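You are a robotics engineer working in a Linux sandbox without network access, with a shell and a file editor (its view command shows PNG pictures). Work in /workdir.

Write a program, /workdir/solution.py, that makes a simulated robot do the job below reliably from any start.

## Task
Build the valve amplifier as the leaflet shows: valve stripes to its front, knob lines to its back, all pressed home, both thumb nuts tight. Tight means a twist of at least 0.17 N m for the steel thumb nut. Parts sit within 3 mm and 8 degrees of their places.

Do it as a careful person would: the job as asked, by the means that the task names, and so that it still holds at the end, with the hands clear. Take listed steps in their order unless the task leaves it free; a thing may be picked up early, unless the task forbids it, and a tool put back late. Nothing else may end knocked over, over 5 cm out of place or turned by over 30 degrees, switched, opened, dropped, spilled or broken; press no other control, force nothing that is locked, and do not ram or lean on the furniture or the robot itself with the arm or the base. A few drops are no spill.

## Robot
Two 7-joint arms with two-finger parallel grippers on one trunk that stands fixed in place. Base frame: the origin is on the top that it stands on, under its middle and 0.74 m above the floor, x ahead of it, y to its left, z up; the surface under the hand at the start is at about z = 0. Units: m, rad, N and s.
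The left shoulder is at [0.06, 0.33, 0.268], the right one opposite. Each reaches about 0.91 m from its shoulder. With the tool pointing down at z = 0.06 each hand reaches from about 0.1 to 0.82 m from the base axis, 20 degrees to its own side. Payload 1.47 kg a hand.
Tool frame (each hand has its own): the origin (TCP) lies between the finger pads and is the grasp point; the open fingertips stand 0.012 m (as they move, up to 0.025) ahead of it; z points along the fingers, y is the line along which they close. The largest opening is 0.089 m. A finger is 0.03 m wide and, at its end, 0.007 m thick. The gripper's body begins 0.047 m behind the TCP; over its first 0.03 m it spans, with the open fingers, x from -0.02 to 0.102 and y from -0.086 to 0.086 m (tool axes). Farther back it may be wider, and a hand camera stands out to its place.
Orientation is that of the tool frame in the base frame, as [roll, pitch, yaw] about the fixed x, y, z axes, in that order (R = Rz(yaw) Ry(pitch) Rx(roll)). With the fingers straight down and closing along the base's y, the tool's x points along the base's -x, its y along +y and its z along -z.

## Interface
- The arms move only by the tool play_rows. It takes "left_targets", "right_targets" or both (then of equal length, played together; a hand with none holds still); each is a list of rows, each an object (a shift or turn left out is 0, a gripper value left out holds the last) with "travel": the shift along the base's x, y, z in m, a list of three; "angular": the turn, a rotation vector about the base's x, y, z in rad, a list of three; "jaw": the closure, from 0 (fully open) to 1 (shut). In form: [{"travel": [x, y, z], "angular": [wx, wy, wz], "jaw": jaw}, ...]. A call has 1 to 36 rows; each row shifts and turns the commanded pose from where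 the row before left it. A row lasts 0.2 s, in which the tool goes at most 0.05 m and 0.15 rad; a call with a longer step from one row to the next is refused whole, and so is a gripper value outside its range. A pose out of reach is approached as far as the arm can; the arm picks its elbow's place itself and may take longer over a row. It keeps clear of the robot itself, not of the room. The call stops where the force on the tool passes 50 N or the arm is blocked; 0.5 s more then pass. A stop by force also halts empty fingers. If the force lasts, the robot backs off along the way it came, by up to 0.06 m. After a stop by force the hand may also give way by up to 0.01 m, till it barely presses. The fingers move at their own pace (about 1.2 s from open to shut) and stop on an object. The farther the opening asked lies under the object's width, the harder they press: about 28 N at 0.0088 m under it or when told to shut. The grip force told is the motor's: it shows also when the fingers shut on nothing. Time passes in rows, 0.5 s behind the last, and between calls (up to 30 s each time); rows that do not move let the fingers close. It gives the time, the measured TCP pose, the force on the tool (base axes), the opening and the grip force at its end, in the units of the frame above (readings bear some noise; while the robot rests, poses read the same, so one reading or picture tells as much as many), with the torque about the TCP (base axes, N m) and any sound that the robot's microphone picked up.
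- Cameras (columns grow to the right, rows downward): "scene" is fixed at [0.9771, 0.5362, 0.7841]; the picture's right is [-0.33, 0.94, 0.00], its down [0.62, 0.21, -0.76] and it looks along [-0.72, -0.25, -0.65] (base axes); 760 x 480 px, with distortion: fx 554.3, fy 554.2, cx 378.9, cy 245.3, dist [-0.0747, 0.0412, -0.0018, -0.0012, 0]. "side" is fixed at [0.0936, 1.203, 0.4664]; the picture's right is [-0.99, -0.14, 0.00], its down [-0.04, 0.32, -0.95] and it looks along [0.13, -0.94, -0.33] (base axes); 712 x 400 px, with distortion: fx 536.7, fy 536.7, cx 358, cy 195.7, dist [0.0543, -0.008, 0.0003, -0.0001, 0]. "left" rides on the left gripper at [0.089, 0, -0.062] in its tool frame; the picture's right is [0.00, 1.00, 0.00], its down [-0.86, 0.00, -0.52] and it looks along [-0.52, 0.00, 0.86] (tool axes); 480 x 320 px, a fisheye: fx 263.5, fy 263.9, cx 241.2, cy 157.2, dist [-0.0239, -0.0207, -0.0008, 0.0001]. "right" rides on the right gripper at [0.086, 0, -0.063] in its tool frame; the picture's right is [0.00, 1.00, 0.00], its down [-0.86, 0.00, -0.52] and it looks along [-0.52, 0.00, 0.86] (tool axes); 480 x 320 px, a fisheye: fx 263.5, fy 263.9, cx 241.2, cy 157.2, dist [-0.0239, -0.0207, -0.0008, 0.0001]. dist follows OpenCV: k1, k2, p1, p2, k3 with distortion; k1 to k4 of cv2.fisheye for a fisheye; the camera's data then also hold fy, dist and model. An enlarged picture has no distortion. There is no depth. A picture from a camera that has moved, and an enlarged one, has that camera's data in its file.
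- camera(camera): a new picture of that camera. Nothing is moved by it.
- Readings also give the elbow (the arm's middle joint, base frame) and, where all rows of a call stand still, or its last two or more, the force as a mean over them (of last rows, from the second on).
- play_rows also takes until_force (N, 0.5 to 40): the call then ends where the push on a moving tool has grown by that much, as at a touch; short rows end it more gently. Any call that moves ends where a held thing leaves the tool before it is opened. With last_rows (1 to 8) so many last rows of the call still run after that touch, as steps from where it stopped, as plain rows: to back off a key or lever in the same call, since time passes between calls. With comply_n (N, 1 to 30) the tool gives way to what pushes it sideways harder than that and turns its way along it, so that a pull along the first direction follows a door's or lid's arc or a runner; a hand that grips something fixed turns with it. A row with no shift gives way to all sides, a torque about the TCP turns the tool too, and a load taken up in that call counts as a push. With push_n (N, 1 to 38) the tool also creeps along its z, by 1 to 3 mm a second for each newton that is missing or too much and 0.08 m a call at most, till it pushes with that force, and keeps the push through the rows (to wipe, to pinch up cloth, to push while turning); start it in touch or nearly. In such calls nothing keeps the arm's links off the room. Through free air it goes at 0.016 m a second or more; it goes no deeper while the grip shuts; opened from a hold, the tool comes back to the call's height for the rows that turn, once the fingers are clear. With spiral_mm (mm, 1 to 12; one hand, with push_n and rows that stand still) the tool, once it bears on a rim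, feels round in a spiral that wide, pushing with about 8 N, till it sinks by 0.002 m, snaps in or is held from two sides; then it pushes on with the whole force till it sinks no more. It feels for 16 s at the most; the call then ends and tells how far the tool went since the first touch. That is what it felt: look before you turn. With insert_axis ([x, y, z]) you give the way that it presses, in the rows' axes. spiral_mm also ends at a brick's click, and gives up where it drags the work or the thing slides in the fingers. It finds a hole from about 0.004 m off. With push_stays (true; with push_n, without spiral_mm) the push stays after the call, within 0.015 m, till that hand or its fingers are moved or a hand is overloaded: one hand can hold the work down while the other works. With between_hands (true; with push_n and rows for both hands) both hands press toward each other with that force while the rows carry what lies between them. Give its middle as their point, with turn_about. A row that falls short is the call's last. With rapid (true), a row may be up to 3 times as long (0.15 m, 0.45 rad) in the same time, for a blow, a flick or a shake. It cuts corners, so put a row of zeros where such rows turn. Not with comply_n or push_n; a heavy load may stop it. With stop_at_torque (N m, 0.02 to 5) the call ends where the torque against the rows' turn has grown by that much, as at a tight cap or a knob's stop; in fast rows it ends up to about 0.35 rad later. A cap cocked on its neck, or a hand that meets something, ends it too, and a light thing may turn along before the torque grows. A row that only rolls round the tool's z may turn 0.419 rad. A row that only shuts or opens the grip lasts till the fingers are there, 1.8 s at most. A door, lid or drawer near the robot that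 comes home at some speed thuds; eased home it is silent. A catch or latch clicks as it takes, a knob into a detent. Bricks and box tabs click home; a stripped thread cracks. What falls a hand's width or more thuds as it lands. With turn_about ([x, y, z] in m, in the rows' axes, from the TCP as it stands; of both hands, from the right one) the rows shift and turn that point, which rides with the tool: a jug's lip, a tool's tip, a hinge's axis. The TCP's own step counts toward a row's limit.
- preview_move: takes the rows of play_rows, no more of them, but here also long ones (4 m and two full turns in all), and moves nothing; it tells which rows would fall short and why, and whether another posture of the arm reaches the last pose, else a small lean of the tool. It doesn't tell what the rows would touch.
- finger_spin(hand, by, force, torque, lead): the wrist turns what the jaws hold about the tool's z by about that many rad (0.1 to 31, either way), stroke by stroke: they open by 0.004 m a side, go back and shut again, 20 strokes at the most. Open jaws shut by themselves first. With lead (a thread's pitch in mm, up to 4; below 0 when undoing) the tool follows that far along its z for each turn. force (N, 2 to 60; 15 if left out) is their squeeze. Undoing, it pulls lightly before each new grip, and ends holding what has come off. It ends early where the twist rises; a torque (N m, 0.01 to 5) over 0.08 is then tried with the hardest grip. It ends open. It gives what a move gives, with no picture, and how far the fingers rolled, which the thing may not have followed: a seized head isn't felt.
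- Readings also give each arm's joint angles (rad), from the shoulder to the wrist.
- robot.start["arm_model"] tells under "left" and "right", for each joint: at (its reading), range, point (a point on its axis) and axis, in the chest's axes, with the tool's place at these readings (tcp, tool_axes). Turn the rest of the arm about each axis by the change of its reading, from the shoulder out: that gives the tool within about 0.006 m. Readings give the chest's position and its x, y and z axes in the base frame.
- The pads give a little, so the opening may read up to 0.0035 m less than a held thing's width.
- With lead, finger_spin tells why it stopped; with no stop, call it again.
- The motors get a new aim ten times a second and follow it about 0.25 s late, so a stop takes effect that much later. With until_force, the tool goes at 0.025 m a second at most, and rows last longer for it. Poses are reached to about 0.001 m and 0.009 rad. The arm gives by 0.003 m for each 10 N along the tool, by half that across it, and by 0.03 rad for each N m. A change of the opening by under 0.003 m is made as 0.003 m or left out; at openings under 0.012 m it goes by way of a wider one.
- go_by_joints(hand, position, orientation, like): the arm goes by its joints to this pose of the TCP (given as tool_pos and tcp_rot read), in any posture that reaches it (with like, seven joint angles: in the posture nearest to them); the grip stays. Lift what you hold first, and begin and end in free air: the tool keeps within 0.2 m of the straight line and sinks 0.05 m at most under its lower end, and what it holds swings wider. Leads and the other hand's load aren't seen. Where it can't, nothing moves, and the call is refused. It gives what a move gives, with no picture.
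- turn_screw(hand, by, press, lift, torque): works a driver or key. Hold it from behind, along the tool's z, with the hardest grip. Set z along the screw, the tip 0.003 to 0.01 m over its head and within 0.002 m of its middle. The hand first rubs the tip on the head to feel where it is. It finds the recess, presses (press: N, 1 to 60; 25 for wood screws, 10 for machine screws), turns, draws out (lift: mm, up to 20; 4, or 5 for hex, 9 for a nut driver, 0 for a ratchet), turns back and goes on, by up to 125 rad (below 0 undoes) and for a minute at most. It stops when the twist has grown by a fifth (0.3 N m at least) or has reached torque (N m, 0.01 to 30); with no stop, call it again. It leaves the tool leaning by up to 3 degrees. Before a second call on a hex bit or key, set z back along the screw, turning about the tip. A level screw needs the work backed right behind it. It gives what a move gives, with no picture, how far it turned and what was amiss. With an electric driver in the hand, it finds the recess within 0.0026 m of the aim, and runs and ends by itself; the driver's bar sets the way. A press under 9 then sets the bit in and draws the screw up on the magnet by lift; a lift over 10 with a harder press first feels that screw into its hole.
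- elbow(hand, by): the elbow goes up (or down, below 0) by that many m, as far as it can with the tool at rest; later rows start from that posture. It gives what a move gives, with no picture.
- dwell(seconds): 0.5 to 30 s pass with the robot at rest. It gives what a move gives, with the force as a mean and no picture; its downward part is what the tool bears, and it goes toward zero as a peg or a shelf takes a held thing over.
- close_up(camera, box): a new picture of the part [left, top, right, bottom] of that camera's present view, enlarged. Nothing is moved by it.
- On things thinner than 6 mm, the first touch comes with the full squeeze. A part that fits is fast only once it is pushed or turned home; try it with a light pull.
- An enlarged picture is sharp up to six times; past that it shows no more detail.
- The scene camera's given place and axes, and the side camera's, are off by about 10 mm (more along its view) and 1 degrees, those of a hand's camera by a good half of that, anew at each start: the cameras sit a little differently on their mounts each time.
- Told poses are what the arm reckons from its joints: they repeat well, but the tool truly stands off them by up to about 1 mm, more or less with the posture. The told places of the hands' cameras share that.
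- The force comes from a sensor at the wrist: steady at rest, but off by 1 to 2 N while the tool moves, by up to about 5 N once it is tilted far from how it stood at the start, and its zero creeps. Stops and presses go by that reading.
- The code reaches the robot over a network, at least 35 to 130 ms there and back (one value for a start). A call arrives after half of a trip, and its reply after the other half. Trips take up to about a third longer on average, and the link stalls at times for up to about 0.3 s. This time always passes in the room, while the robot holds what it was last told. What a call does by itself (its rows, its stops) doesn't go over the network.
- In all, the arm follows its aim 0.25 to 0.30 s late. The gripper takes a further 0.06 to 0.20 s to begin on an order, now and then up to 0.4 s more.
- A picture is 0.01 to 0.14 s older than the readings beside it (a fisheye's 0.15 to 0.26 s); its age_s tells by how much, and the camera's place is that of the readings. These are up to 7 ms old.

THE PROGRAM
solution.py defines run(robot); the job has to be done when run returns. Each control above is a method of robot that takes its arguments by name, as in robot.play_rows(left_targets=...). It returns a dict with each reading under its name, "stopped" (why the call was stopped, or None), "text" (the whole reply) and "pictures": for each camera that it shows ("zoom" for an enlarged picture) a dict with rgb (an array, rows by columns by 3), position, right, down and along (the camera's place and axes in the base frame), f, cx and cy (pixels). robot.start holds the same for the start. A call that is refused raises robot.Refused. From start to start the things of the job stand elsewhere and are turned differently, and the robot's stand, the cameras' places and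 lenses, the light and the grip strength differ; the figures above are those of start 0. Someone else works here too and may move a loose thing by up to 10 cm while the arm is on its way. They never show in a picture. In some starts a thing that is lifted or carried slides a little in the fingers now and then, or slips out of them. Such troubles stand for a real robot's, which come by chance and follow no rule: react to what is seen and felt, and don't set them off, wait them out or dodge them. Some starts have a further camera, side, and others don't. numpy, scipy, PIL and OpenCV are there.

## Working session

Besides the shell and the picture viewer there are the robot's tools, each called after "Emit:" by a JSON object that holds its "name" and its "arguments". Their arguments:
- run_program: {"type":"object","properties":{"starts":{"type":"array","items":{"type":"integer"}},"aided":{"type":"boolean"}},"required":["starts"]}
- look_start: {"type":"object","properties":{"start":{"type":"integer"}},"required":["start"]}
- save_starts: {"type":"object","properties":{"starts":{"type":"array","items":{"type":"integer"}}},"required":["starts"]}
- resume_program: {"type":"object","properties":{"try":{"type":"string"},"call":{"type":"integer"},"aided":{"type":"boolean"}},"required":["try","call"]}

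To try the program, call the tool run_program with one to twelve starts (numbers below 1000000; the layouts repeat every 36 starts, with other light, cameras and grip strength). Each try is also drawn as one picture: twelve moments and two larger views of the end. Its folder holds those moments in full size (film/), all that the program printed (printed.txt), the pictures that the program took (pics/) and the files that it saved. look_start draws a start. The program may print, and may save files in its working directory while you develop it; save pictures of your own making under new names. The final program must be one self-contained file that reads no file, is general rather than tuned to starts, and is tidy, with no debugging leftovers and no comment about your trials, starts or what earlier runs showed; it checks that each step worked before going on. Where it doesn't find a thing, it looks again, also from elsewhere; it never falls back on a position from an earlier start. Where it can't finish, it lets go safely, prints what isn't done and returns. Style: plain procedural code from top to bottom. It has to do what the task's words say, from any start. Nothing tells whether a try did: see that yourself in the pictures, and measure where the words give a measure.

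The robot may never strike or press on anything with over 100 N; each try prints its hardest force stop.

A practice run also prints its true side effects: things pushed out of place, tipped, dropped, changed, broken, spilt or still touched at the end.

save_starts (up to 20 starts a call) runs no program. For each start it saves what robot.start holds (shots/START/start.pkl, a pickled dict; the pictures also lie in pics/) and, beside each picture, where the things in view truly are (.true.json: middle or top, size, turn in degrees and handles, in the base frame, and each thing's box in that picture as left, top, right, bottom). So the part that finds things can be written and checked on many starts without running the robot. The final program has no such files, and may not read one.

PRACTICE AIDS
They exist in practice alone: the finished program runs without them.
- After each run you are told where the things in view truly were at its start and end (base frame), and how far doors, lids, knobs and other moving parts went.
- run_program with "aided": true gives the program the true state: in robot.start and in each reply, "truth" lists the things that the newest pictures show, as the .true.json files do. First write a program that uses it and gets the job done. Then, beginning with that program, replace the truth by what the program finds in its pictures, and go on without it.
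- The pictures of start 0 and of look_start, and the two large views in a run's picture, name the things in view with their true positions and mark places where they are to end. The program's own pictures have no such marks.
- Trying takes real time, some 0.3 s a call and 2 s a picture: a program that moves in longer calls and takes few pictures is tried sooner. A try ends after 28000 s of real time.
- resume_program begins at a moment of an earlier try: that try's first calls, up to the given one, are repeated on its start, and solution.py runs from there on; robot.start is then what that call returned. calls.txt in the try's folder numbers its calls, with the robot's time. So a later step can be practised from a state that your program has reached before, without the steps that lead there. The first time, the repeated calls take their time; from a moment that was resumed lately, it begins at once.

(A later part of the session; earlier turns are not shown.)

```bash
cd /workdir; sed -n 1,520p src/e_work.py
```

```text
# ---------------------------------------------------------------- picking up

CLEAR_MARK = 0.42
DETOUR = 30.0  # the cost of putting a part down elsewhere first


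def extent(part):
    """The two ends of the part's axis."""
    return place_of(part, [[0, 0, 0], [0, 0, PARTS[part["kind"]]["height"]]])


def close_look(hand, part, margin):
    kind = part["kind"]
    return zoom(hand, extent(part), PARTS[kind]["radius"] + (0.04 if kind == "guard" else margin))


def forget(part):
    S.loose = [t for t in S.loose if t is not part]
    S.last_seen[part["kind"]] = middle(part)


def examine(hand, part):
    """Brings what is known of a loose part up to date from close by."""
    kind, upright = part["kind"], is_upright(part)
    view = screened(close_look(hand, part, 0.018), part)
    if kind != "guard" and not part.get("examined"):
        seen = recognise(view, dict(part, level=lowest(part)))
        if is_proven(seen):
            part.update(seen, examined=True)
        if (part["kind"], is_upright(part)) != (kind, upright):
            raise Setback(f"the {kind} is not what it seemed from afar")
    tilt = 0.02 if upright else 0.1
    seen = locate(view, [part], 0.014, [0.002, 0.002, 0.004, tilt, tilt, max(tilt, 0.03)])
    if seen["score"] < CONVINCING - 0.04 or kind != "guard" and not (seen["proof"] > 0.19 and looks_right(view, seen)):
        forget(part)
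        S.barren.append(part)
        raise Setback(f"the {kind} is not where it was")
    level = min((0.0, BOARD + 0.001 * (kind in VALVES), DECK), key=lambda z: abs(z - seen["p"][2]))
    if upright and abs(level - seen["p"][2]) < 0.004:
        ray = middle(seen) - view["at"]
        seen = shifted(seen, ray * (level - seen["p"][2]) / ray[2])
    if apart(middle(seen), middle(part)) > 0.005:
        seen.update(bumps=[], marked=False)
    part.update(seen, examined=True)
    return view


def change_side(hand, part, tried):
    """Hovers over a part with the camera on a side that has not been tried."""
    kind, cloud = part["kind"], obstacles(part)
    tried.append(attitude(hand)[0])

    def hover(psi):
        return hold_pose(part, psi, 0.0) + UP * hover_height(kind), psi, 0.0, PARTS[kind]["width"] + 0.02

    def cost(psi):
        return awkwardness(hand, cloud, *hover(psi)) - 4 * min(abs(wrap(psi - np.array(tried))).min(), 2.1)

    travel(hand, *hover(min(np.radians(np.arange(0, 360, 10)), key=cost)))


def find_mark(hand, part):
    """Examines a loose part and learns how it is turned, going round it if its mark does not show."""
    tried = []
    for _ in range(4):
        view = examine(hand, part)
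        marked, contrast = read_mark(view, part)
        if contrast > CLEAR_MARK:
            part.update(R=marked["R"], marked=True)
        if part.get("marked"):
            return
        change_side(hand, part, tried)
    forget(part)
    raise Setback(f"the mark on the {part['kind']} does not show")


def hold_pose(part, psi, lean):
    """The TCP's place for holding an upright part."""
    p = part["p"] + UP * (PARTS[part["kind"]]["grip"] - PAD) - PAD * orient(psi, lean)[:, 2]
    return np.r_[p[:2], max(p[2], 0.027)]


def hover_height(kind):
    return max(0.045, PARTS[kind]["height"] - PARTS[kind]["grip"] + 0.05)


def blindness(hand, part, p, psi, lean, width):
    """The share of a part that the chassis and the fingers hide from a hand at this pose."""
    R = orient(psi, lean)
    screens = [(S.chassis, BOXES["chassis"]), (dict(p=p, R=R), finger_boxes(width))]
    return hidden(dict(camera_at(hand, p, R), screens=screens), place_of(part, HULLS[part["kind"]][::7])).mean()


def hold_cost(hand, cloud, part, psi, lean, width):
    """How awkward it is to hold an upright part like this, and to keep it in view."""
    p = hold_pose(part, psi, lean)
    view = dict(camera_at(hand, p, orient(psi, lean)), screens=[(S.chassis, BOXES["chassis"])])
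    return (awkwardness(hand, cloud[apart(cloud, p) < 0.22], p, psi, lean, width) + rebuff(part, p, psi, lean, width)
            + 2 * hidden(view, middle(part)[None])[0])


def repetition(hand, psi):
    """A cost for coming from a side from which this step has failed more than once."""
    failures = sum(abs(wrap(psi - failed)) < 0.6 for who, failed in S.foiled if who == hand)
    return 4 * np.maximum(0, failures - 1)


def choose_grasp(part, seat):
    """The cost, the hand, its headings at the part and at the seat, and its lean."""
    kind = part["kind"]
    goal, cloud, width = seated(kind, seat), obstacles(part), PARTS[kind]["width"]
    angles = np.radians(np.arange(0, 360, 10))
    pick_psi, seat_psi = heading(part["R"][:, 0]) + angles, heading(goal["R"][:, 0]) + angles
    rules = np.zeros((36, 36))
    if kind in MARKED:
        rules += 1000 * (1 - np.eye(36))
    if kind in VALVES:
        rules += 3 * np.maximum(0, abs(wrap(angles + np.pi / 2)) - 0.8)
    if kind == "guard":
        rules += 1000 * (np.arange(36) % 18 + np.arange(36)[:, None] % 18)
    options = []
    for lean, hand in product((0.0, -0.12, -0.24, 0.2, 0.4), S.calibrated):
        leaning = abs(lean) * (2 if kind == "knob" and lean < 0 else 12)
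        if options and min(options)[0] < 1.5 + leaning:
            continue
        at_part, at_seat = (np.array([hold_cost(hand, cloud, t, psi, lean, width + spare) for psi in psis])
                            for t, psis, spare in ((part, pick_psi, 0.016), (goal, seat_psi, 0.008)))
        winding = abs(wrist_turn(hand, part["p"], pick_psi)[:, None] - wrist_turn(hand, goal["p"], seat_psi))
        at_part += repetition(hand, pick_psi)
        if apart(S.aim[hand][0], part["p"]) < 0.03:
            at_part += 0.3 * abs(wrap(pick_psi - attitude(hand)[0]))
        cost = rules + at_part[:, None] + np.minimum(at_seat, DETOUR) + 0.15 * winding
        i, j = np.unravel_index(cost.argmin(), cost.shape)
        options.append((cost[i, j] + leaning + 0.5 * (hand in S.parked), hand, pick_psi[i], seat_psi[j], lean))
    return min(options)


def pick_upright(part, seat):
    """Hovers over a part until its place and its mark are certain, and takes it as the seat needs it."""
    kind = part["kind"]
    cost, hand, psi, seat_psi, lean = choose_grasp(part, seat)
    for _ in range(5):
        if cost >= 100:
            return pick_toppled(part)
        spot, S.approach = hold_pose(part, psi, lean), (hand, psi)
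        travel(hand, spot + UP * hover_height(kind), psi, lean, PARTS[kind]["width"] + 0.02)
        find_mark(hand, part) if kind in MARKED else examine(hand, part)
        viewer = hand
        cost, hand, psi, seat_psi, lean = choose_grasp(part, seat)
        same_view = hand == viewer and (kind not in VALVES or abs(wrap(psi - attitude(hand)[0])) < 0.6)
        if cost < 100 and same_view and apart(spot, hold_pose(part, psi, lean)) < 0.008:
            part["R"] = turn(UP * (psi - seat_psi + heading(S.chassis["R"][:, 0])))
            return take(hand, part, hold_pose(part, psi, lean), psi, lean, PARTS[kind]["width"])
    raise Setback(f"the {kind} does not keep its place")


def take(hand, part, p, psi, lean, width):
    """Goes down round a part, grips it and lifts it."""
    kind = part["kind"]
    spread = best_spread(obstacles(), p, psi, lean, width)
    travel(hand, p + UP * hover_height(kind), psi, lean, spread)
    unloaded = upward_force(hand)
    part["bumps"] = part.get("bumps", []) + [fingertips(p, psi, lean, spread)]
    if feel_along(hand, p - S.aim[hand][0], 5, 0.004) and tool(hand)[0][2] > p[2] + 0.008:
        raise Setback(f"something is in the way of the fingers at the {kind}")
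    set_fingers(hand, 0.0)
    if abs(opening(hand) - width) > (0.003 if is_upright(part) else 0.008):
        set_fingers(hand, max(width, opening(hand)) + 0.012)
        raise Setback(f"the fingers missed the {kind}")
    forget(part)
    p, R = tool(hand)
    load = thing(kind, (part["p"] - p) @ R, R.T @ part["R"], width=opening(hand), psi=psi, lean=lean, setbacks=0)
    S.held[hand] = shifted(load, middle(load) * [0, -1, 0])
    S.vacated.append(part)
    S.barren = []
    if kind in VALVES and is_upright(part) and part["p"][2] < 0.03:
        note_cup(part["p"])
    for lift in (0.009, 0.018):
        rise(hand, p[2] + lift, 0.005)
        if is_stuck(hand, unloaded) and not work_loose(hand, unloaded):
            feel_along(hand, p - S.aim[hand][0], 6)
            S.loose.append(let_go(hand))
            raise Setback(f"the {kind} does not come loose")


def note_cup(p):
    S.cups = [cup for cup in S.cups if apart(cup["p"], p) > 0.02] + [thing("cup", p, np.eye(3))]


def is_stuck(hand, unloaded):
    """Whether the hand bears clearly more than its load weighs."""
    return unloaded - upward_force(hand) > (3.5 if S.held[hand]["kind"] == "guard" else 2.0)


def work_loose(hand, unloaded):
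    """Rocks a part that sticks in its holder about its foot; tells whether that has freed it."""
    pivot = (carried(hand)["p"] + 0.01 * UP - tool(hand)[0]).tolist()
    for axis in np.eye(3)[[1, 1, 0, 0, 1, 1, 0, 0]]:
        rows = [{"angular": (0.1 * way * axis).tolist()} for way in (1, 1, -1, -1, -1, -1, 1, 1) * 4]
        play(hand, rows + [{}] * 3, turn_about=pivot)
        if not is_stuck(hand, unloaded):
            return True
    return False


def holds_load(hand):
    return S.held[hand] is not None and abs(opening(hand) - S.held[hand]["width"]) < 0.005


def inspect_load(hand, mark=True):
    """Sees how the part sits between the fingers now, unless a post hides it."""
    if not holds_load(hand):
        raise Setback("the part has left the fingers")
    p, R = tool(hand)
    kind = S.held[hand]["kind"]
    for _ in range(3):
        expected = carried(hand)
        view = close_look(hand, expected, 0.01)
        if hidden(dict(view, screens=[(S.chassis, BOXES["chassis"][-2:])]), extent(expected)).any():
            break
        swung = [shifted(expected, 0, R[:, 1] * tilt) for tilt in (-0.15, 0.15, -0.3, 0.3)]
        slide, tilt = {"guard": (0.002, 0.015)}.get(kind, (0.0002, 0.15 * PARTS[kind]["height"] + 0.003))
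        seen = track(view, expected, [0.001 + slide, slide, 0.0002, 0.002, 0.002, tilt], 0.02, swung, R.T[[0, 2, 1]])
        if seen["score"] < 0.2:
            raise Setback(f"the {kind} does not show between the fingers")
        if kind in MARKED and mark:
            marked, contrast = read_mark(view, seen, 0.5)
            seen = marked if contrast > CLEAR_MARK else seen
        S.held[hand].update(p=(seen["p"] - p) @ R, R=R.T @ seen["R"])
        if np.linalg.norm(middle(seen) - middle(expected)) < 0.005:
            break


def let_go(hand, spare=0.009):
    part = carried(hand)
    set_fingers(hand, S.held[hand]["width"] + spare)
    S.held[hand] = None
    S.last_seen[part["kind"]] = middle(part)
    return part


# ---------------------------------------------------------------- standing up what has toppled

LEANS = (-0.6, -0.48, -0.34, -0.15, 0.0, 0.2, 0.45, 0.8, 1.0, 1.1)


def righting_lean(load):
    """The lean at which the hand holds its load upright."""
    return np.arctan2(load["R"][0, 2], -load["R"][2, 2])


def resting_places(kind):
    """Where parts have been and nothing is now: cups for valves, its rails for the guard, level ground for others."""
    def suits(part):
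        return part["kind"] == kind if kind == "guard" else part["kind"] in ON_LEVEL_GROUND or not is_upright(part)

    places = [np.r_[middle(part)[:2], lowest(part)] for part in S.vacated if suits(part) and lowest(part) < 0.03]
    places = [cup["p"] for cup in S.cups] if kind in VALVES else places
    return [p for p in places if not is_taken(thing(kind, p, np.eye(3)))]


def pose_for(load, place, psi, lean):
    """The TCP's place when the load rests at a place, and the load as it then rests."""
    R = orient(psi, lean)
    part = thing(load["kind"], R @ load["p"], R @ load["R"])
    p = place - np.r_[(part["p"] if is_upright(part) else middle(part))[:2], lowest(part)]
    return p, shifted(part, p)


def release_pose(load, place, psi):
    """The TCP, lean, fall and cost for leaving the load at a place, as upright as the hand can."""
    kind = load["kind"]
    lean = np.clip(righting_lean(load), -0.6, 1.25 if PARTS[kind]["height"] > 0.03 else 1.1)
    p, part = pose_for(load, place, psi, lean)
    fall = max(0.0, 0.002 - (p[2] - place[2]) - underside(lean, load["width"]))
    tilt = np.arccos(min(part["R"][2, 2], 1.0))
    topples = tilt > (0.12 if kind in VALVES else 0.25 if kind == "shield" else 9) or kind in VALVES and fall > 0
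    return p + fall * UP, lean, fall, (40 if kind in VALVES else 4) * tilt + 200 * fall + 100 * topples


def ways_to_release(hand, load, cloud, places):
    """Costs, places and headings for leaving the load upright, the best first."""
    kind, ways = load["kind"], []
    for place, psi in product(places, load["psi"] + np.radians(np.arange(0, 1 if kind == "guard" else 360, 20))):
        p, lean, _, cost = release_pose(load, place, psi)
        if kind not in VALVES:
            cost += 300 * max(0, PARTS[kind]["radius"] + 0.008 - apart(cloud, place).min())
            cost += 20 * max(0, apart(place, S.chassis["p"]) - 0.35)
        if cost < 100:
            cost += tilted_awkwardness(hand, cloud, p, psi, lean, load["width"] + 0.014)
        if cost < 100:
            ways.append((cost, place, psi))
    return sorted(ways, key=lambda way: way[0])


def toppled_holds(part):
    """Poses of the hand round a toppled part, each with the part as the hand would then hold it."""
    kind = part["kind"]
    height, width, floor = PARTS[kind]["height"], PARTS[kind]["width"], max(lowest(part), 0.0)
    stations = (0.033, 0.043) if kind == "shield" else (height / 2,)
    if kind in VALVES:
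        stations = np.arange(0.018, height - 0.012, 0.007)
    twists = np.arange(0, 2 * np.pi, np.pi if abs(part["R"][2, 2]) < 0.95 else np.pi / 4)
    grips = list(product([part], stations, twists, [width]))
    if kind == "shield":
        grips += product([shifted(part, 0, part["R"][:, 1] * np.pi)], stations, twists, [width])
        grips += product([part], [height / 2], twists + np.pi / 2, [height])
    holds = []
    for (end, along, twist, width), lean, x in product(grips, LEANS, (-0.007, 0.0, 0.007) if height < 0.03 else (0.0,)):
        psi = heading(part["R"][:, 2]) + twist
        R, point = orient(psi, lean), place_of(end, UP * along)
        p = point - R @ [x, 0, 0.01]
        p[2] = max(p[2], floor + 0.002 - underside(lean, width))
        across, _, ahead = (point - p) @ R
        if abs(across) < 0.009 and ahead < 0.02:
            holds.append((p, lean, thing(kind, (end["p"] - p) @ R, R.T @ end["R"], width=width, psi=psi)))
    return holds


def ranked_holds(hands, part, cloud, limit):
    """Costs, hands and holds for a toppled part, the best first; the second cost leaves out standing it up."""
    ranked = []
    for hand, (p, lean, load) in product(hands, toppled_holds(part)):
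        standing = min(release_pose(load, np.zeros(3), 0.0)[3], DETOUR)
        if standing < limit:
            pose = (p, load["psi"], lean, best_spread(cloud, p, load["psi"], lean, load["width"]))
            cost = tilted_awkwardness(hand, cloud, *pose) + min(rebuff(part, *pose), 60) + 0.5 * (hand in S.parked)
            cost += (standing == DETOUR) * 2 * abs(lean) + 40 * max(0, abs(middle(load)[0]) - 0.012)
            cost += repetition(hand, load["psi"])
            if apart(S.aim[hand][0], p) < 0.04:
                cost += 0.3 * np.hypot(wrap(load["psi"] - attitude(hand)[0]), lean - attitude(hand)[1])
            if cost < 100:
                ranked.append((cost + standing, cost, hand, p, lean, load))
    return sorted(ranked, key=lambda hold: hold[0])


def choose_toppled_hold(part):
    """The hand, its place and lean, and the load as it will be held."""
    kind, others = part["kind"], obstacles(part)
    places = resting_places(kind)
    if kind not in VALVES and lowest(part) < 0.03:
        places.append(np.r_[middle(part)[:2], lowest(part)])
    options = []
    for _, cost, hand, p, lean, load in ranked_holds(S.calibrated, part, obstacles(), 100)[:5]:
        ways = ways_to_release(hand, load, others, places)
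        options.append((cost + (ways[0][0] if ways else DETOUR), hand, p, lean, load))
    if not options:
        forget(part)
        raise Setback(f"the hand cannot get round the {kind} as it lies")
    return min(options, key=lambda option: option[0])[1:]


def find_cups(view, part):
    """Notes the empty cups that stand beside a toppled part."""
    height, across = PARTS[part["kind"]]["height"], unit(np.cross(UP, part["R"][:, 2]))
    for along, aside in product(np.arange(0, height + 0.015, 0.025), (-0.036, 0.036)):
        guess = thing("cup", (place_of(part, along * UP) + aside * across) * [1, 1, 0] + BOARD * UP, np.eye(3))
        cup = locate(view, [guess], 0.015, [0.002, 0.002, 0.0005, 0, 0, 0], 2)
        if cup["proof"] > CONVINCING:
            note_cup(cup["p"])


def size_up(hand, part, hover, psi, lean, width):
    """Learns how a toppled part lies from a picture between the fingers and one from the side."""
    travel(hand, hover, psi, lean, width)
    views = [examine(hand, part)]
    if part["kind"] in VALVES:
        find_cups(screened(zoom(hand, extent(part), 0.05)), part)
    cloud = obstacles()
    asides = [(hover + orient(psi) @ [0, y, -up], psi, lean, 0.0) for up in (0.0, 0.04) for y in (-0.055, 0.055)]
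    cost, aside = min(((tilted_awkwardness(hand, cloud, *pose) + 10 * blindness(hand, part, *pose) + pose[0][2], pose)
                       for pose in asides), key=lambda option: option[0])
    if cost < 20 and succeeds(travel, hand, *aside):
        views.append(screened(close_look(hand, part, 0.018), part))
    part.update(triangulated(views, part))


def pick_toppled(part):
    """Takes a toppled part, if it can with the hand leaning so that the opposite lean stands it up."""
    hand, p, lean, load = choose_toppled_hold(part)
    for _ in range(4):
        S.approach = (hand, load["psi"])
        spread = best_spread(obstacles(), p, load["psi"], lean, load["width"])
        size_up(hand, part, p + UP * hover_height(part["kind"]), load["psi"], lean, spread)
        viewer, spot = hand, p
        hand, p, lean, load = choose_toppled_hold(part)
        if hand == viewer and apart(p, spot) < 0.03 and abs(wrap(load["psi"] - attitude(hand)[0])) < 0.3:
            part.update(p=p + orient(load["psi"], lean) @ load["p"], R=orient(load["psi"], lean) @ load["R"])
            return take(hand, part, p, load["psi"], lean, load["width"])
    raise Setback(f"the {part['kind']} does not lie still")


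def lay_down(hand):
    """Lays a load that cannot be stood up as it is held where the hand gets round it better."""
    load, cloud = S.held[hand], obstacles()
    lean, ways = load["lean"], []
    for place, psi in product(resting_places("shield"), np.radians(np.arange(0, 360, 30))):
        p, part = pose_for(load, place, psi, lean)
        if clearance(cloud, p, psi, lean, load["width"] + 0.016, load) > 0.006:
            ways.append((tilted_awkwardness(hand, cloud, p, psi, lean, load["width"] + 0.016), p, psi, part))
    options = []
    for cost, p, psi, part in sorted(ways, key=lambda way: way[0])[:30]:
        holds = ranked_holds(S.calibrated, part, cloud, DETOUR)
        options.append((cost + (holds[0][0] if holds else DETOUR), p, psi))
        if options[-1][0] < 1:
            break
    cost, p, psi = min(options, key=lambda option: option[0], default=(100, None, None))
    if cost >= 100:
        raise Setback(f"there is no place to put the {load['kind']} down")
    travel(hand, p + 0.03 * UP, psi, lean)
    feel_along(hand, -0.038 * UP, 3)
    if not holds_load(hand):
        raise Setback("the part has left the fingers")
    S.loose.append(let_go(hand, 0.016))
    rise(hand, p[2] + 0.06, 0.012)


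def put_down(hand, seat=None):
    """Leaves the load standing on a free place, to be taken again from above as the seat needs it."""
    load = S.held[hand]
    kind = load["kind"]

    def with_next_grasp(way):
        cost, place, psi = way
        return cost + choose_grasp(pose_for(load, place, psi, righting_lean(load))[1], seat)[0]

    ways = ways_to_release(hand, load, obstacles(), resting_places(kind))
    if seat and kind in MARKED and is_upright(S.vacated[-1]):
        ways = sorted(ways[:24], key=with_next_grasp)
    for _, place, psi in ways[:4]:
        p, lean, _, _ = release_pose(load, place, psi)
        if succeeds(travel, hand, p + 0.04 * UP - 0.035 * compass(psi) * (kind in VALVES), psi, lean):
            break
    else:
        return lay_down(hand)
    if kind in VALVES:
        cup = thing("cup", place, np.eye(3))
        view = zoom(hand, place + 0.012 * UP, 0.03)
        view["screens"].append((carried(hand), BOXES[kind]))
        cup = locate(screened(view), [cup], 0.012, [0.002, 0.002, 0.0005, 0, 0, 0])
        place = np.r_[cup["p"][:2], place[2]] if cup["score"] > CONVINCING else place
    inspect_load(hand, False)
    p, lean, fall, cost = release_pose(S.held[hand], place, psi)
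    if cost >= 100:
        raise Setback(f"the {kind} has swung in the fingers")
    move(hand, [(p + 0.04 * UP, psi, lean), (p + 0.018 * UP, psi, lean)], 0.015)
    feel_along(hand, -UP * (0.018 if fall else 0.024), 3, 0.0015)
    if kind in VALVES and not sinks_to(hand, place[2]):
        raise Setback(f"the {kind} does not go into the cup")
    part = let_go(hand, 0.016)
    S.loose.append(thing(kind, np.r_[part["p"][:2], place[2]], turn(UP * heading(part["R"][:, 0]))))
    rise(hand, p[2] + 0.06, 0.012)


# ---------------------------------------------------------------- fitting

def carry_pose(hand, seat, lift=0.0):
    """The pose that holds the load upright over its seat, and turned as the leaflet shows it."""
    load = S.held[hand]
    lean = righting_lean(load)
    psi = heading(S.chassis["R"][:, 0]) - heading(orient(0.0, lean) @ load["R"][:, 0])
    return place_of(S.chassis, seat) + lift * UP - orient(psi, lean) @ load["p"], psi, lean


def can_be_fitted(hand, seat):
    """Whether the load can go onto its seat the way it is held."""
    kind = S.held[hand]["kind"]
    p, psi, lean = carry_pose(hand, seat)
    return (not is_tilted(lean) and is_upright(S.vacated[-1]) and S.held[hand]["setbacks"] < 3
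            and awkwardness(hand, obstacles(), p, psi, lean, PARTS[kind]["width"] + 0.004) < 20)


def recheck_chassis(hand, spot):
    """The chassis as a picture of the part of it round a spot shows it."""
    view = screened(zoom(hand, spot, 0.055))
    if S.held[hand]:
        view["screens"].append((carried(hand), BOXES[S.held[hand]["kind"]]))
    seen = track(view, S.chassis, [0.0005, 0.0005, 0, 0, 0, 0.002], 0.006)
    return seen if seen["score"] > CONVINCING else None


def refind_chassis():
    view = look_at(place_of(S.chassis, [[-0.16, 0, DECK], [0.16, 0, DECK]]), 0.08)
    guesses = [shifted(S.chassis, 0, UP * yaw) for yaw in np.arange(-0.5, 0.51, 0.05)]
    spread = [0.003, 0.003, 0, 0, 0, 0.02]
    seen = best_of([track(screened(view), S.chassis, spread, 0.02), locate(view, guesses, 0.1, spread, 8)])
    if seen["score"] < CONVINCING - 0.04:
        raise Setback("the chassis does not show")
    S.chassis = seen


def aim_at_stud(hand, seat):
    stud = thing("stud", place_of(S.chassis, [*seat[:2], GUARD_TOP]), np.eye(3))
    view = zoom(hand, stud["p"] + 0.006 * UP, 0.015)
    view["screens"].append((carried(hand), BOXES["nut"]))
    seen = locate(view, [stud], 0.004, [0.002, 0.002, 0, 0, 0, 0])
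    if seen["score"] > CONVINCING:
        S.chassis = shifted(S.chassis, seen["p"] - stud["p"])


def is_down(hand, level):
    """Whether the load's foot is at this level rather than on the rim over it."""
    return abs(carried(hand)["p"][2] - level) < 0.4 * min(PARTS[S.held[hand]["kind"]]["entry"], 0.013)


def sinks_to(hand, level):
    """Eases the load from a rim down to a level, feeling for the hole if need be."""
    for _ in range(3):
        height = carried(hand)["p"][2] - level
        if height > 0.002:
            feel_along(hand, -UP * (height + 0.006), 9, max(0.001, height / 20))
        if is_down(hand, level) or height < 0 or not holds_load(hand):
            break
        play(hand, [{}] * 8, push_n=8, spiral_mm=4, insert_axis=[0, 0, -1])
    return is_down(hand, level) and holds_load(hand)


def lower_onto(hand, seat):
```

```bash
cd /workdir; sed -n 520,722p src/e_work.py; cat src/dev.py
```

```text
def lower_onto(hand, seat):
    """Brings the load over its seat, lines it up by sight and lowers it by touch."""
    kind = S.held[hand]["kind"]
    entry = PARTS[kind]["entry"]
    for _ in range(4):
        hover = carry_pose(hand, seat, entry + 0.02)
        travel(hand, *hover)
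        inspect_load(hand)
        if not can_be_fitted(hand, seat):
            raise Setback("the part has shifted too far in the fingers")
        chassis = recheck_chassis(hand, place_of(S.chassis, seat) + UP * entry)
        if chassis is None:
            refind_chassis()
            continue
        S.chassis = chassis if kind != "guard" else S.chassis
        if kind == "nut":
            aim_at_stud(hand, seat)
        if np.linalg.norm(carry_pose(hand, seat, entry + 0.02)[0] - hover[0]) < 0.005:
            break
    else:
        raise Setback("the part cannot be lined up with its seat")
    move(hand, [carry_pose(hand, seat, entry + 0.004)], 0.008)
    touched = feel_along(hand, -UP * (entry + 0.012), 3, 0.0015)
    if not is_down(hand, seat[2]):
        inspect_load(hand)
    beside = apart(carried(hand)["p"], place_of(S.chassis, seat)) > 0.003
    if beside or not touched or not sinks_to(hand, seat[2]):
        raise Setback("the part does not go down onto its seat")


def straighten(hand, seat):
    """Centres the entered part and turns its mark right."""
    for _ in range(3):
        inspect_load(hand)
        p, psi, lean = carry_pose(hand, seat)
        here, skew = S.aim[hand][0], abs(wrap(psi - attitude(hand)[0]))
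        if skew > 0.03 or apart(p, here) > 0.001:
            move(hand, [(np.r_[p[:2], here[2]], psi, lean)], 0.004)
        if skew < 0.06:
            return


def press_home(hand, seat):
    """Pushes until the part is heard to snap in."""
    kind = S.held[hand]["kind"]
    for force in (25, 30, 35):
        if S.snapped:
            return
        if kind in MARKED:
            straighten(hand, seat)
        play(hand, [{}] * 8, push_n=force, insert_axis=[0, 0, -1])
        if not S.snapped:
            regrip(hand, seat)
    if not S.snapped:
        raise Setback("the part does not snap in")


def regrip(hand, seat):
    """Lets the entered part right itself, and takes hold of it squarely again."""
    load, (psi, lean) = S.held[hand], attitude(hand)
    part = let_go(hand, 0.008)
    part = thing(part["kind"], np.r_[place_of(S.chassis, seat)[:2], part["p"][2]], turn(UP * heading(part["R"][:, 0])))
    move(hand, [(hold_pose(part, psi, lean), psi, lean)], 0.004)
    set_fingers(hand, 0.0)
    p, R = tool(hand)
    S.held[hand] = dict(load, p=(part["p"] - p) @ R, R=R.T @ part["R"])


def tighten(hand, seat):
    """Spins the nut down until the wrist feels the twist, and sees that it has come down."""
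    let_go(hand)
    centre, home = place_of(S.chassis, seat), (*seat[:2], GUARD_TOP + 0.0005)
    for spins in range(7):
        move(hand, [(np.r_[centre[:2], 0.196], attitude(hand)[0], 0.0)], 0.008)
        reply = act("finger_spin", hand=hand, by=31, force=15, torque=0.25, lead=1.0)
        S.aim[hand] = tool(hand)
        if reply["stopped"] or spins > 2:
            nut = inspect_seat(hand, "nut", home)
            if nut["score"] < CONVINCING:
                raise Setback("the nut is not on its stud")
            if "torque" in (reply["stopped"] or "") and nut["p"][2] < home[2] + 0.004:
                return
    S.loose.append(nut)
    raise Setback("the nut does not come tight")


def inspect_seat(hand, kind, seat):
    """The part as it shows on its seat once the hand is off it."""
    rise(hand, seat[2] + PARTS[kind]["height"] + 0.05, 0.02)
    rest(hand)
    if kind in SNAPPING:
        S.chassis = recheck_chassis(hand, place_of(S.chassis, seat)) or S.chassis
    goal = seated(kind, seat)
    view = screened(close_look(hand, goal, 0.02), S.chassis)
    seen = track(view, goal, [0.001, 0.001, 0.002, 0.02, 0.02, 0.01], 0.006)
    marked, contrast = read_mark(view, seen, 0.6) if kind in MARKED else (seen, 0.0)
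    return dict(marked, marked=True) if contrast > CLEAR_MARK else seen


def check_mark(hand, kind, seat):
    """Looks whether the line or stripe of a part that is home points the right way."""
    tried = []
    for _ in range(3):
        seen = inspect_seat(hand, kind, seat)
        if seen.get("marked"):
            if abs(wrap(heading(seen["R"][:, 0]) - heading(S.chassis["R"][:, 0]))) > np.radians(8):
                S.faults.append(f"the mark on a {kind} is askew")
            return
        change_side(hand, seated(kind, seat), tried)
    print(f"The mark on the {kind} does not show.")


def fit_load(hand, seat):
    """Puts the load in its place, makes it fast and checks the result."""
    kind = S.held[hand]["kind"]
    S.snapped = False
    try:
        lower_onto(hand, seat)
        if kind in SNAPPING:
            press_home(hand, seat)
    except Setback:
        if not (S.snapped and kind in SNAPPING):
            raise
    if kind == "nut":
        return tighten(hand, seat)
    if S.held[hand]:
        let_go(hand)
    if kind in MARKED:
        return succeeds(check_mark, hand, kind, seat)
    seen = inspect_seat(hand, kind, seat)
    if kind in SNAPPING:
        return
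    if seen["score"] < CONVINCING:
        raise Setback(f"the {kind} does not show on its seat")
    ends = [[-0.145, 0, 0], [0.145, 0, 0]] if kind == "guard" else [[0, 0, 0]]
    if abs(place_of(seen, ends)[:, 2] - seat[2]).max() > 0.005:
        S.loose.append(seen)
        raise Setback(f"the {kind} is not down on its seat")


# ---------------------------------------------------------------- the job

def next_part(kind):
    """The part of this kind to use next; one that stands comes first."""
    if missing(kind):
        search_for(kind)
    parts = [t for t in S.loose if t["kind"] == kind]
    if not parts:
        raise Setback(f"no {kind} is to be found")
    return min(parts, key=lambda t: apart(t["p"], S.chassis["p"]) + (not is_upright(t)))


def recover():
    """After a setback: notes what the hands still hold and lifts them clear."""
    for hand in HANDS:
        S.aim[hand] = tool(hand)
        if S.held[hand] and not holds_load(hand):
            let_go(hand)
        elif S.held[hand]:
            S.held[hand]["setbacks"] += 1
        if hand not in S.parked:
            rise(hand, S.aim[hand][0][2] + 0.02, 0.005)
            rise(hand, 0.25)


def carry_out(name, kind, seat):
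    S.foiled = []
    for _ in range(16):
        S.approach = None
        try:
            hand = next((h for h in HANDS if S.held[h]), None)
            if hand is None:
                part = next_part(kind)
                pick_upright(part, seat) if is_upright(part) else pick_toppled(part)
            elif can_be_fitted(hand, seat):
                return fit_load(hand, seat)
            else:
                put_down(hand, seat) if S.held[hand]["setbacks"] < 6 else lay_down(hand)
        except Setback as setback:
            print(f"{name}: {setback}")
            if S.approach:
                S.foiled.append(S.approach)
            recover()
    raise Setback(f"the {name} would not go on")


def run(robot):
    begin(robot)
    try:
        survey()
        for step in STEPS:
            carry_out(*step)
            S.fitted.append(step)
    except Setback as setback:
        print("Stopped:", setback)
    for hand in HANDS:
        for leave in (put_down, lay_down):
            if S.held[hand]:
                succeeds(leave, hand)
    for hand in HANDS:
        succeeds(park, hand)
    undone = S.faults + [name for name, _, _ in STEPS[len(S.fitted):]]
    print("Not done: " + ", ".join(undone) if undone else "The amplifier is built.")


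# ======== development wrapper ========
import pickle, sys, time, traceback, builtins, re
_LOG = open('log.txt', 'w')
_PICS = open('pics.pkl', 'wb')
_N = [0]
TRUTH = {}
NAMES = {'cream knob': 'knob', 'red lamp cap': 'cap', 'short valve': 'short', 'tall valve': 'tall', 'fat valve': 'fat', 'valve shield': 'shield', 'valve guard': 'guard', 'steel thumb nut': 'nut', 'amplifier chassis': 'chassis'}
def _true(kind, p):
    out = []
    for t in TRUTH.get('last') or []:
        if NAMES.get(t['name']) == kind:
            c = np.array(t['centre']); out.append((np.linalg.norm(c - p), c, t['yaw'], t['tilt']))
    return min(out, key=lambda a: a[0]) if out else None
def _desc(t):
    if not t or 'kind' not in t: return 'nothing'
    m = middle(t); tilt = np.degrees(np.arccos(np.clip(t['R'][2, 2], -1, 1))); yaw = np.degrees(heading(t['R'][:, 0]))
    s = f"{t['kind']} sc {t.get('score', 0):.2f}/{t.get('proof', 0):.2f} at {m.round(4).tolist()} yaw {yaw:.0f} tilt {tilt:.0f}"
    tr = _true(t['kind'], m)
    if tr:
        e = (m - tr[1]) * 1000 * ([1, 1, 0] if t['kind'] == 'chassis' else 1)
        s += f" ERR {e.round(1).tolist()} yaw {np.degrees(wrap(np.radians(yaw - tr[2]))):.1f} truetilt {tr[3]}"
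    return s
def log(*a):
    builtins.print(f"[{S.now['time_s']:.0f}s c{_N[0]}]", *[np.round(x, 4).tolist() if isinstance(x, (np.ndarray, np.floating, float)) else x for x in a], file=_LOG, flush=True)
def print(*a):
    log('PRINT', *a); builtins.print(f"{S.now['time_s']:.0f}s", *[str(x)[:130] for x in a])
def _stack(skip):
    return [f.name for f in traceback.extract_stack()[:-2] if f.name not in skip + ('run', 'carry_out', 'succeeds', '<module>', '<listcomp>', 'wrapped') and not f.name.startswith('_')]
_act, _snapshot, _run = act, snapshot, run
def act(control, **a):
    _N[0] += 1
    r = _act(control, **a)
    if 'truth' in r: TRUTH['last'] = r['truth']
    if control not in ('camera', 'close_up', 'preview_move'):
        h = a.get('hand') or ('left' if 'left_targets' in a else 'right')
        extra = ' '.join(l for l in r['text'].split('\n') if not l.startswith(('left_', 'right_', 'chest', 'time_s', 'stops so far')) and 'joints allow' not in l)
        extra = re.sub(r'the commanded pose.*|stopped in row \d+ \(\w+ hand\):', '', extra).replace('the force on the tool changed by as much as was asked', 'TOUCH').replace('tool went since the first touch', 'went')
        log(' .', '/'.join(_stack(('play', 'move'))[-2:]), h[0], r[h + '_tool_pos'], 'F', r[h + '_wrist_force'], 'w', r[h + '_gripper_width'], 'q3,7', r[h + '_joint angles'][2], r[h + '_joint angles'][6], extra[:230])
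    return r
def snapshot(hand, box=None):
    v = _snapshot(hand, box)
    d = dict(v, cache={}, rgb=cv2.imencode('.png', v['rgb'])[1], truth=TRUTH.get('last'), stack=_stack(('zoom', 'close_look')), call=_N[0], time=S.now['time_s'], opening=opening(hand),
             state=dict(trim=dict(S.trim), chassis=S.chassis, leaflet=S.leaflet, loose=S.loose, fitted=S.fitted, held=S.held, vacated=S.vacated, cups=S.cups, calibrated=S.calibrated))
    pickle.dump(d, _PICS); _PICS.flush()
    return v
def _wrap(name, after):
    f = globals()[name]
    def wrapped(*a, **k):
        r = f(*a, **k); after(r, *a); return r
    globals()[name] = wrapped
_wrap('confirmed', lambda r, g, *a: log('CONFIRMED', _desc(r), 'guess %.2f' % g['score']))
_wrap('calibrate', lambda r, h: log('CALIB', h, S.trim[h] * 1000, _desc(S.chassis)))
_wrap('recognise', lambda r, v, g: log('RECOGNISE', g['kind'], 'T' * (not is_upright(g)), '%.2f' % g.get('score', 0), middle(g).round(3), '->', _desc(r)))
_wrap('survey', lambda r: log('STOCK', sorted(t['kind'] + '(T)' * (not is_upright(t)) for t in S.loose), 'leaflet', S.leaflet and S.leaflet['p'], 'cpu', time.process_time()))
_wrap('examine', lambda r, h, p: log('EXAMINE', _desc(p)))
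_wrap('read_mark', lambda r, *a: log('  mark %.2f yaw %.1f' % (r[1], np.degrees(heading(r[0]['R'][:, 0])))))
_wrap('choose_grasp', lambda r, p, s: log('  grasp', r[0], r[1], np.degrees(r[2:4]).round(), r[4]))
_wrap('choose_toppled_hold', lambda r, p: log('  HOLD', r[0], r[1], 'psi %.0f lean %.2f w %.3f'%(np.degrees(r[3]['psi']), r[2], r[3]['width']), 'mid', middle(r[3]).round(3), 'stand %.1f' % release_pose(r[3], np.zeros(3), 0.)[3]))
_wrap('inspect_load', lambda r, h, *a: log('LOAD', _desc(carried(h)), 'in tool', S.held[h]['p'] * 1000))
_wrap('recheck_chassis', lambda r, *a: log('CHASSIS', _desc(r)))
_wrap('inspect_seat', lambda r, h, k, s: log('SEAT', _desc(r), 'MISS', (local(seated(k, s), r['p']) * 1000).round(1), 'skew %.1f' % np.degrees(wrap(heading(r['R'][:, 0]) - heading(S.chassis['R'][:, 0])))))
_wrap('carry_out', lambda r, n, k, s: log('DONE', n, 'snap' * S.snapped))
def run(robot):
    t0 = time.time()
    pickle.dump({k: v for k, v in robot.start.items()}, open('start.pkl', 'wb'))
    try:
        _run(robot)
    finally:
        log('END cpu', time.process_time(), 'real', time.time() - t0)
def _nospin(hand, seat):
    let_go(hand); inspect_seat(hand, 'nut', seat)
```

```bash
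cd /workdir; cat src/b_vision.py
```

```text
# ---------------------------------------------------------------- outlines
# An outline is an array of short strokes, each a point on an edge and a second one just along it.

def strokes(points, directions):
    return np.stack([points, points + 1e-4 * unit(directions)], -2)


def ring(x, y, z, radius, step=0.0008):
    angles = np.linspace(0, 2 * np.pi, max(10, int(2 * np.pi * radius / step)), endpoint=False)
    out = np.c_[np.cos(angles), np.sin(angles), 0 * angles]
    return strokes(np.array([x, y, z]) + radius * out, np.cross(UP, out))


def line(a, b, step=0.0015):
    a, b = np.array(a), np.array(b)
    count = int(np.linalg.norm(b - a) / step) + 1
    return strokes(a + np.outer((np.arange(count) + 0.5) / count, b - a), b - a)


def frame_lines(x0, x1, y0, y1, z, step=0.0015):
    corners = [(x0, y0, z), (x1, y0, z), (x1, y1, z), (x0, y1, z)]
    return np.vstack([line(corners[k - 1], corners[k], step) for k in range(4)])


def lathe(profile):
    """Points and normals on a grid over a turned surface, given as (z, r) from the foot up."""
    corners = np.array(profile)
    rows = []
    for a, b in zip(corners[:-1], corners[1:]):
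        normal = unit(np.array([a[1] - b[1], b[0] - a[0]]))
        rows += [np.r_[point, normal] for point in np.linspace(a, b, int(np.linalg.norm(b - a) / 0.001) + 2)]
    z, r, up, out = np.array(rows).T[..., None, None]
    angles = np.linspace(0, 2 * np.pi, 72, endpoint=False)
    radial = np.c_[np.cos(angles), np.sin(angles), 0 * angles]
    return r * radial + z * UP, out * radial + up * UP


def silhouette(surface, eye):
    points, normals = surface
    facing = ((eye - points) * normals).sum(-1)
    found = []
    for axis in (0, 1):
        beyond = np.roll(facing, -1, axis)
        crossing = facing * beyond < 0
        crossing[-1] &= axis == 1
        share = (facing[crossing] / (facing - beyond)[crossing])[:, None]
        p, n = (v[crossing] + share * (np.roll(v, -1, axis)[crossing] - v[crossing]) for v in surface)
        found.append(strokes(p, np.cross(n, eye - p)))
    return np.vstack(found)


def outline(kind, eye):
    """The edges of a thing that show from a point, in the thing's own frame."""
    edges = EDGES[kind]
    if kind not in PROFILES:
        return edges
    edges = np.vstack([edges] + [silhouette(surface, eye) for surface in SURFACES[kind]])
    edges = edges[np.hypot(edges[:, 0, 0], edges[:, 0, 1]) > 0.002]
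    ray = edges[:, :1] + unit(eye - edges[:, :1]) * np.array([1, 2, 4, 7, 11, 16, 22, 29, 36, 43, 50])[:, None] * 1e-3
    z, r = np.array(PROFILES[kind]).T
    inside = np.hypot(ray[..., 0], ray[..., 1]) < np.interp(ray[..., 2], z, r, 0, 0) - 0.0003
    return edges[~inside.any(1)]


def in_frame(view, points, border=3):
    uv = project(view, points)
    return ((uv > border) & (uv < np.array(view["rgb"].shape[1::-1]) - 1 - border)).all(-1)


def hidden(view, points):
    """Which points lie behind the view's screens, each a frame with boxes in it."""
    mask = np.zeros(len(points), bool)
    for frame, boxes in view["screens"]:
        start = local(frame, points)
        ray = local(frame, view["at"]) - start + 1e-9
        for low, high in boxes:
            a, b = (low - start) / ray, (high - start) / ray
            mask |= np.maximum(np.minimum(a, b).max(1), 0) < np.minimum(np.maximum(a, b).min(1), 1)
    return mask


def screened(view, but=None):
    """The view with the known things as screens that hide what lies behind them."""
    near = [t for t in known_things() if t is not but
            and (t["kind"] not in TURNED or in_frame(view, middle(t), -0.06 / pixel_size(view, t["p"])))]
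    return dict(view, screens=view["screens"] + [(t, BOXES[t["kind"]]) for t in near])


def thinned(view, part, spacing):
    """The part's outline with a stroke every few pixels, in no order."""
    edges = outline(part["kind"], local(part, view["at"]))
    edges = edges[np.random.default_rng(0).permutation(len(edges))]
    cells = (project(view, place_of(part, edges[:, 0])) // spacing) @ [1, 10000]
    return edges[np.sort(np.unique(cells, return_index=True)[1])]


def visible_edges(view, part):
    edges = thinned(view, part, 4.0)
    edges = edges[in_frame(view, place_of(part, edges[:, 0]))]
    return edges[~hidden(view, place_of(part, edges[:, 0]))]


# ---------------------------------------------------------------- fitting outlines to pictures

UNSEEN = dict(score=0.0, proof=0.0, evidence=0.0)


def edge_field(view):
    """For each pixel the doubled direction across its edge, as long as the edge is clear (0 to 1)."""
    cache = view["cache"]
    if "field" not in cache:
        image = cv2.GaussianBlur(view["rgb"].astype(np.float32), (0, 0), 1.0)
        gx, gy = cv2.Sobel(image, -1, 1, 0) / 8, cv2.Sobel(image, -1, 0, 1) / 8
        doubled = np.dstack([(gx * gx - gy * gy).sum(2), (2 * gx * gy).sum(2)])
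        doubled = cv2.GaussianBlur(doubled, (0, 0), 0.6)
        energy = np.linalg.norm(doubled, axis=2)
        slope = np.sqrt(energy)
        ridge = np.maximum(slope - 0.8 * cv2.GaussianBlur(slope, (0, 0), 3), 0)
        floor = 1.2 * np.quantile(slope, 0.3) + 0.004 * image.mean(2)
        clarity = ridge / (cv2.dilate(ridge, np.ones((3, 3))) + floor)
        cache["field"] = doubled * (clarity / (energy + 1e-9))[..., None]
    return cache["field"]


def pixels_at(image, uv):
    uv = uv.astype(np.float32)
    return cv2.remap(image, uv[..., 0], uv[..., 1], cv2.INTER_LINEAR, borderMode=cv2.BORDER_REPLICATE)


def in_picture(view, part, edges):
    """Where strokes fall in a picture, and the directions across them."""
    uv = project(view, place_of(part, edges))
    along = unit(uv[:, 1] - uv[:, 0])
    return uv[:, 0], np.c_[-along[:, 1], along[:, 0]]


def responses(view, uv, across, offsets):
    """How clearly an edge runs the way of each stroke, at offsets across it."""
    field = pixels_at(edge_field(view), uv[:, None] + offsets[:, None] * across[:, None])
    doubled = np.c_[across[:, 0] ** 2 - across[:, 1] ** 2, 2 * across[:, 0] * across[:, 1]]
    return np.maximum(3 * (field * doubled[:, None]).sum(2) - 2 * np.linalg.norm(field, axis=2), 0)


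def pixel_size(view, p):
    return np.linalg.norm(p - view["at"]) / view["f"]


def refine(scene, spread, reach):
    """Finds the parameters that draw outlines onto edges; scene(x) lists the (view, thing) pairs."""
    spread = np.array(spread, float)
    x = np.zeros(len(spread))
    for round_ in range(12):
        pairs = scene(x * spread)
        nudged = [scene((x + 1e-3 * e) * spread) for e in np.eye(len(x))]
        if round_ % 4 == 0:
            outlines = [visible_edges(view, part) for view, part in pairs]
        normal, pull = np.eye(len(x)), -x
        for k, ((view, part), edges) in enumerate(zip(pairs, outlines)):
            if len(edges) < 8:
                continue
            uv, across = in_picture(view, part, edges)
            width = np.clip(reach * 0.75 ** round_ / pixel_size(view, part["p"]), 1.3, 20)
            offsets = np.arange(-int(2.5 * width), int(2.5 * width) + 1.0)
            votes = responses(view, uv, across, offsets) ** 2 * np.exp(-0.5 * (offsets / width) ** 2)
            total = votes.sum(1) + 1e-6
            weight = total / (total + 0.4) / (1.5 * width) ** 2
            slopes = np.array([((project(n[k][0], place_of(n[k][1], edges[:, 0])) - uv) * across).sum(1)
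                               for n in nudged]) / 1e-3
            normal += (slopes * weight) @ slopes.T
            pull += (slopes * weight) @ (votes @ offsets / total) * 1.3
        x = x + np.linalg.solve(normal, pull)
    return x * spread


def agreement(view, part):
    """How the picture bears the outline out: on average (score), in its weakest direction (proof) and in sum."""
    edges = visible_edges(view, part)
    if len(edges) < 20:
        return UNSEEN
    uv, across = in_picture(view, part, edges)
    slack = max(1.0, 0.0003 / pixel_size(view, part["p"]))
    borne = responses(view, uv, across, np.linspace(-slack, slack, 5)).max(1)
    weights = np.array([(across @ compass(a)[:2]) ** 6 for a in np.arange(6) * np.pi / 6])
    in_view = min(1.0, len(edges) / len(thinned(view, part, 4.0)) / 0.7)
    proof = in_view * (weights @ borne / (weights.sum(1) + 1)).min()
    return dict(score=borne.mean(), proof=proof, evidence=(borne - 0.2).sum())


def shifted(part, shift, rotation=(0, 0, 0)):
    """The part moved, and turned about its middle."""
    R = turn(rotation)
    pivot = middle(part)
    return dict(part, p=pivot + R @ (part["p"] - pivot) + shift, R=R @ part["R"])


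def likeness_maps(view, slack):
    """For eight directions: how much more than others it has an edge within slack pixels."""
    cache = view["cache"]
    if slack not in cache:
        field = cv2.GaussianBlur(edge_field(view), (0, 0), 0.8)
        length = np.linalg.norm(field, axis=2)
        disc = cv2.getStructuringElement(cv2.MORPH_ELLIPSE, (2 * slack + 1, 2 * slack + 1))
        maps = np.array([cv2.dilate(np.maximum(2 * field @ compass(a)[:2].astype(np.float32) - length, 0), disc)
                         for a in np.arange(8) * np.pi / 4])
        maps = np.array([cv2.GaussianBlur(m, (0, 0), 0.6 * slack) for m in maps - maps.mean(0)])
        maps[:, [0, -1]] = maps[:, :, [0, -1]] = 0
        cache[slack] = maps
    return cache[slack]


def sheen_maps(view):
    """For eight directions: where something grey shades across it, as a metal tube does."""
    cache = view["cache"]
    if "sheen" not in cache:
        image = cv2.GaussianBlur(view["rgb"].astype(np.float32), (0, 0), 1.5) + 4
        grey = np.log(image.mean(2))
        gx, gy = cv2.Sobel(grey, -1, 1, 0) / 8, cv2.Sobel(grey, -1, 0, 1) / 8
        neutral = image.min(2) > 0.58 * image.max(2)
        field = np.dstack([gx * gx - gy * gy, 2 * gx * gy]) / (gx * gx + gy * gy + 0.015 ** 2)[..., None]
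        maps = np.array([np.where(neutral, field @ compass(a)[:2].astype(np.float32), -0.5)
                         for a in np.arange(8) * np.pi / 4], np.float32)
        maps[:, [0, -1]] = maps[:, :, [0, -1]] = 0
        cache["sheen"] = maps
    return cache["sheen"]


def standout_maps(view):
    """Where the colour differs from that of the wider surroundings; the same for all directions."""
    cache = view["cache"]
    if "standout" not in cache:
        small = cv2.medianBlur(cv2.resize(view["rgb"], None, fx=0.25, fy=0.25, interpolation=cv2.INTER_AREA), 31)
        ground = cv2.resize(small, view["rgb"].shape[1::-1]).astype(np.float32)
        ratio = np.log((cv2.GaussianBlur(view["rgb"].astype(np.float32), (0, 0), 1.5) + 10) / (ground + 10))
        cache["standout"] = np.tile(np.tanh(3 * np.ptp(ratio, axis=2) + 1.5 * abs(ratio.mean(2))) ** 2, (8, 1, 1))
    return cache["standout"]


def lightness_maps(view):
    """Where the picture is lighter (up to 1) or darker (down to -1) than close by; the same for all directions."""
    cache = view["cache"]
    if "lightness" not in cache:
        grey = np.log(view["rgb"].mean(2, np.float32) + 8)
        contrast = np.tanh(3 * (cv2.GaussianBlur(grey, (0, 0), 3) - cv2.GaussianBlur(grey, (0, 0), 14)))
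        cache["lightness"] = np.tile(np.pad(contrast[1:-1, 1:-1], 1), (8, 1, 1))
    return cache["lightness"]


def novelty_maps(view):
    """Where the table looks different from an earlier picture taken from the same place."""
    cache = view["cache"]
    if "novelty" not in cache:
        earlier = retrimmed(view["earlier"], S.trim[view["hand"]])
        corners = grid(0.1, 0.2) + np.r_[view["at"][:2], 0.005]
        warp = cv2.getPerspectiveTransform(*(project(v, corners).astype(np.float32) for v in (earlier, view)))
        before = cv2.warpPerspective(earlier["rgb"], warp, view["rgb"].shape[1::-1], borderMode=cv2.BORDER_REPLICATE)
        now, then = (cv2.GaussianBlur(image.astype(np.float32), (0, 0), 2.0) + 10 for image in (view["rgb"], before))
        change = np.log(now / then)
        change -= np.median(change, (0, 1))
        cache["novelty"] = np.tile(np.tanh(4 * abs(change).max(2)) ** 2, (8, 1, 1))
    return cache["novelty"]


def likeness(view, part, edges, shifts, maps):
    """How well the part's strokes lie on what the maps show, after each of the shifts."""
    if len(edges) < 12:
        return np.zeros(len(shifts))
    across = in_picture(view, part, edges)[1]
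    height, width = maps.shape[1:]
    direction = np.round(heading(across.T) * 8 / np.pi).astype(int) % 8
    uv = project(view, place_of(part, edges[:, 0]).astype(np.float32) + shifts[:, None].astype(np.float32)) + 0.5
    u, v = np.clip(uv[..., 0], 0, width - 1).astype(int), np.clip(uv[..., 1], 0, height - 1).astype(int)
    return maps.take((direction * height + v) * width + u).mean(1)


def grid(reach, step, axes=np.eye(3)[:2]):
    ticks = np.arange(-reach, reach + step / 2, step)
    return np.stack(np.meshgrid(ticks, ticks), -1).reshape(-1, 2) @ axes


def peaks(scores, places, count, gap):
    """The indices of the best scores whose places lie apart."""
    scores, found = np.array(scores), []
    while len(found) < count and scores.max(initial=0) > 0:
        found.append(scores.argmax())
        scores[np.linalg.norm(places - places[found[-1]], axis=1) < gap] = 0
    return found


def fit(view, part, spread, reach, axes=np.eye(3)):
    """Refines a pose; spread tells how far it may be off along and round the three axes."""
    def moved(x):
        return shifted(part, x[:3] @ axes, x[3:] @ axes)
    best = moved(refine(lambda x: [(view, moved(x))], np.maximum(spread, 1e-6), reach))
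    return dict(best, **agreement(view, best))


def triangulated(views, part):
    """The pose that fits several pictures at once."""
    x = refine(lambda x: [(view, shifted(part, x[:3], x[3:])) for view in views], [0.005] * 3 + [0.15] * 3, 0.002)
    return shifted(part, x[:3], x[3:])


def locate(view, guesses, reach, spread, tries=3, axes=np.eye(3)):
    """The best fit within reach, along the first two axes, of any of the guessed poses."""
    step = max(reach / 12, 0.0006)
    shifts = grid(reach, step, axes[:2])
    maps = likeness_maps(view, int(np.clip(round(step / pixel_size(view, guesses[0]["p"])), 2, 8)))
    scores = np.hstack([likeness(view, guess, visible_edges(view, guess)[:120], shifts, maps) for guess in guesses])
    poses = [(guess, shift) for guess in guesses for shift in shifts]
    places = np.vstack([np.c_[shifts + guess["p"], np.tile(0.02 * guess["R"].ravel(), (len(shifts), 1))]
                        for guess in guesses])
    fits = [fit(view, shifted(*poses[k]), spread, 1.5 * step, axes) for k in peaks(scores, places, tries, 3 * step)]
    return max(fits, key=lambda part: part["score"], default=dict(guesses[0], **UNSEEN))


def track(view, part, spread, reach, others=(), axes=np.eye(3)):
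    """The part near where it is expected, unless it shows clearly better farther off."""
    near = fit(view, part, spread, 0.0015, axes)
    far = locate(view, [part, *others], reach, np.r_[np.maximum(spread[:2], 0.002), spread[2:]], 3, axes)
    return far if far["score"] > near["score"] + 0.06 else near


def retrimmed(view, trim):
    at, axes = trimmed(*view["told"], trim)
    return dict(view, at=at, axes=axes)


def solve_trim(sightings, centre):
    """How the camera truly sits on the hand, and where the chassis stands, from its fits in several views."""
    anchors = np.array([[centre + x, y, z] for x in (-0.05, 0.05) for y, z in ((0.01, SOCKET_TOP), (FRONT_ROW, DECK))])
    spread = np.r_[[0.006] * 3, [0.01] * 3, 0.05, 0.05, 0.0005, 0.1, ([0.0004] * 3 + [0.0015] * 3) * len(sightings)]

    def misfit(scaled):
        x = scaled * spread
        points = place_of(shifted(S.chassis, x[6:9], UP * x[9]), anchors)
        gaps = [project(retrimmed(view, x[:6] + wobble), points) - project(view, place_of(seen, anchors))
                for (view, seen), wobble in zip(sightings, x[10:].reshape(-1, 6))]
        return np.r_[np.ravel(gaps) / 0.4, scaled]

    x = least_squares(misfit, np.zeros(len(spread))).x * spread
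    return x[:6], shifted(S.chassis, x[6:9] * [1, 1, 0], UP * x[9])
```

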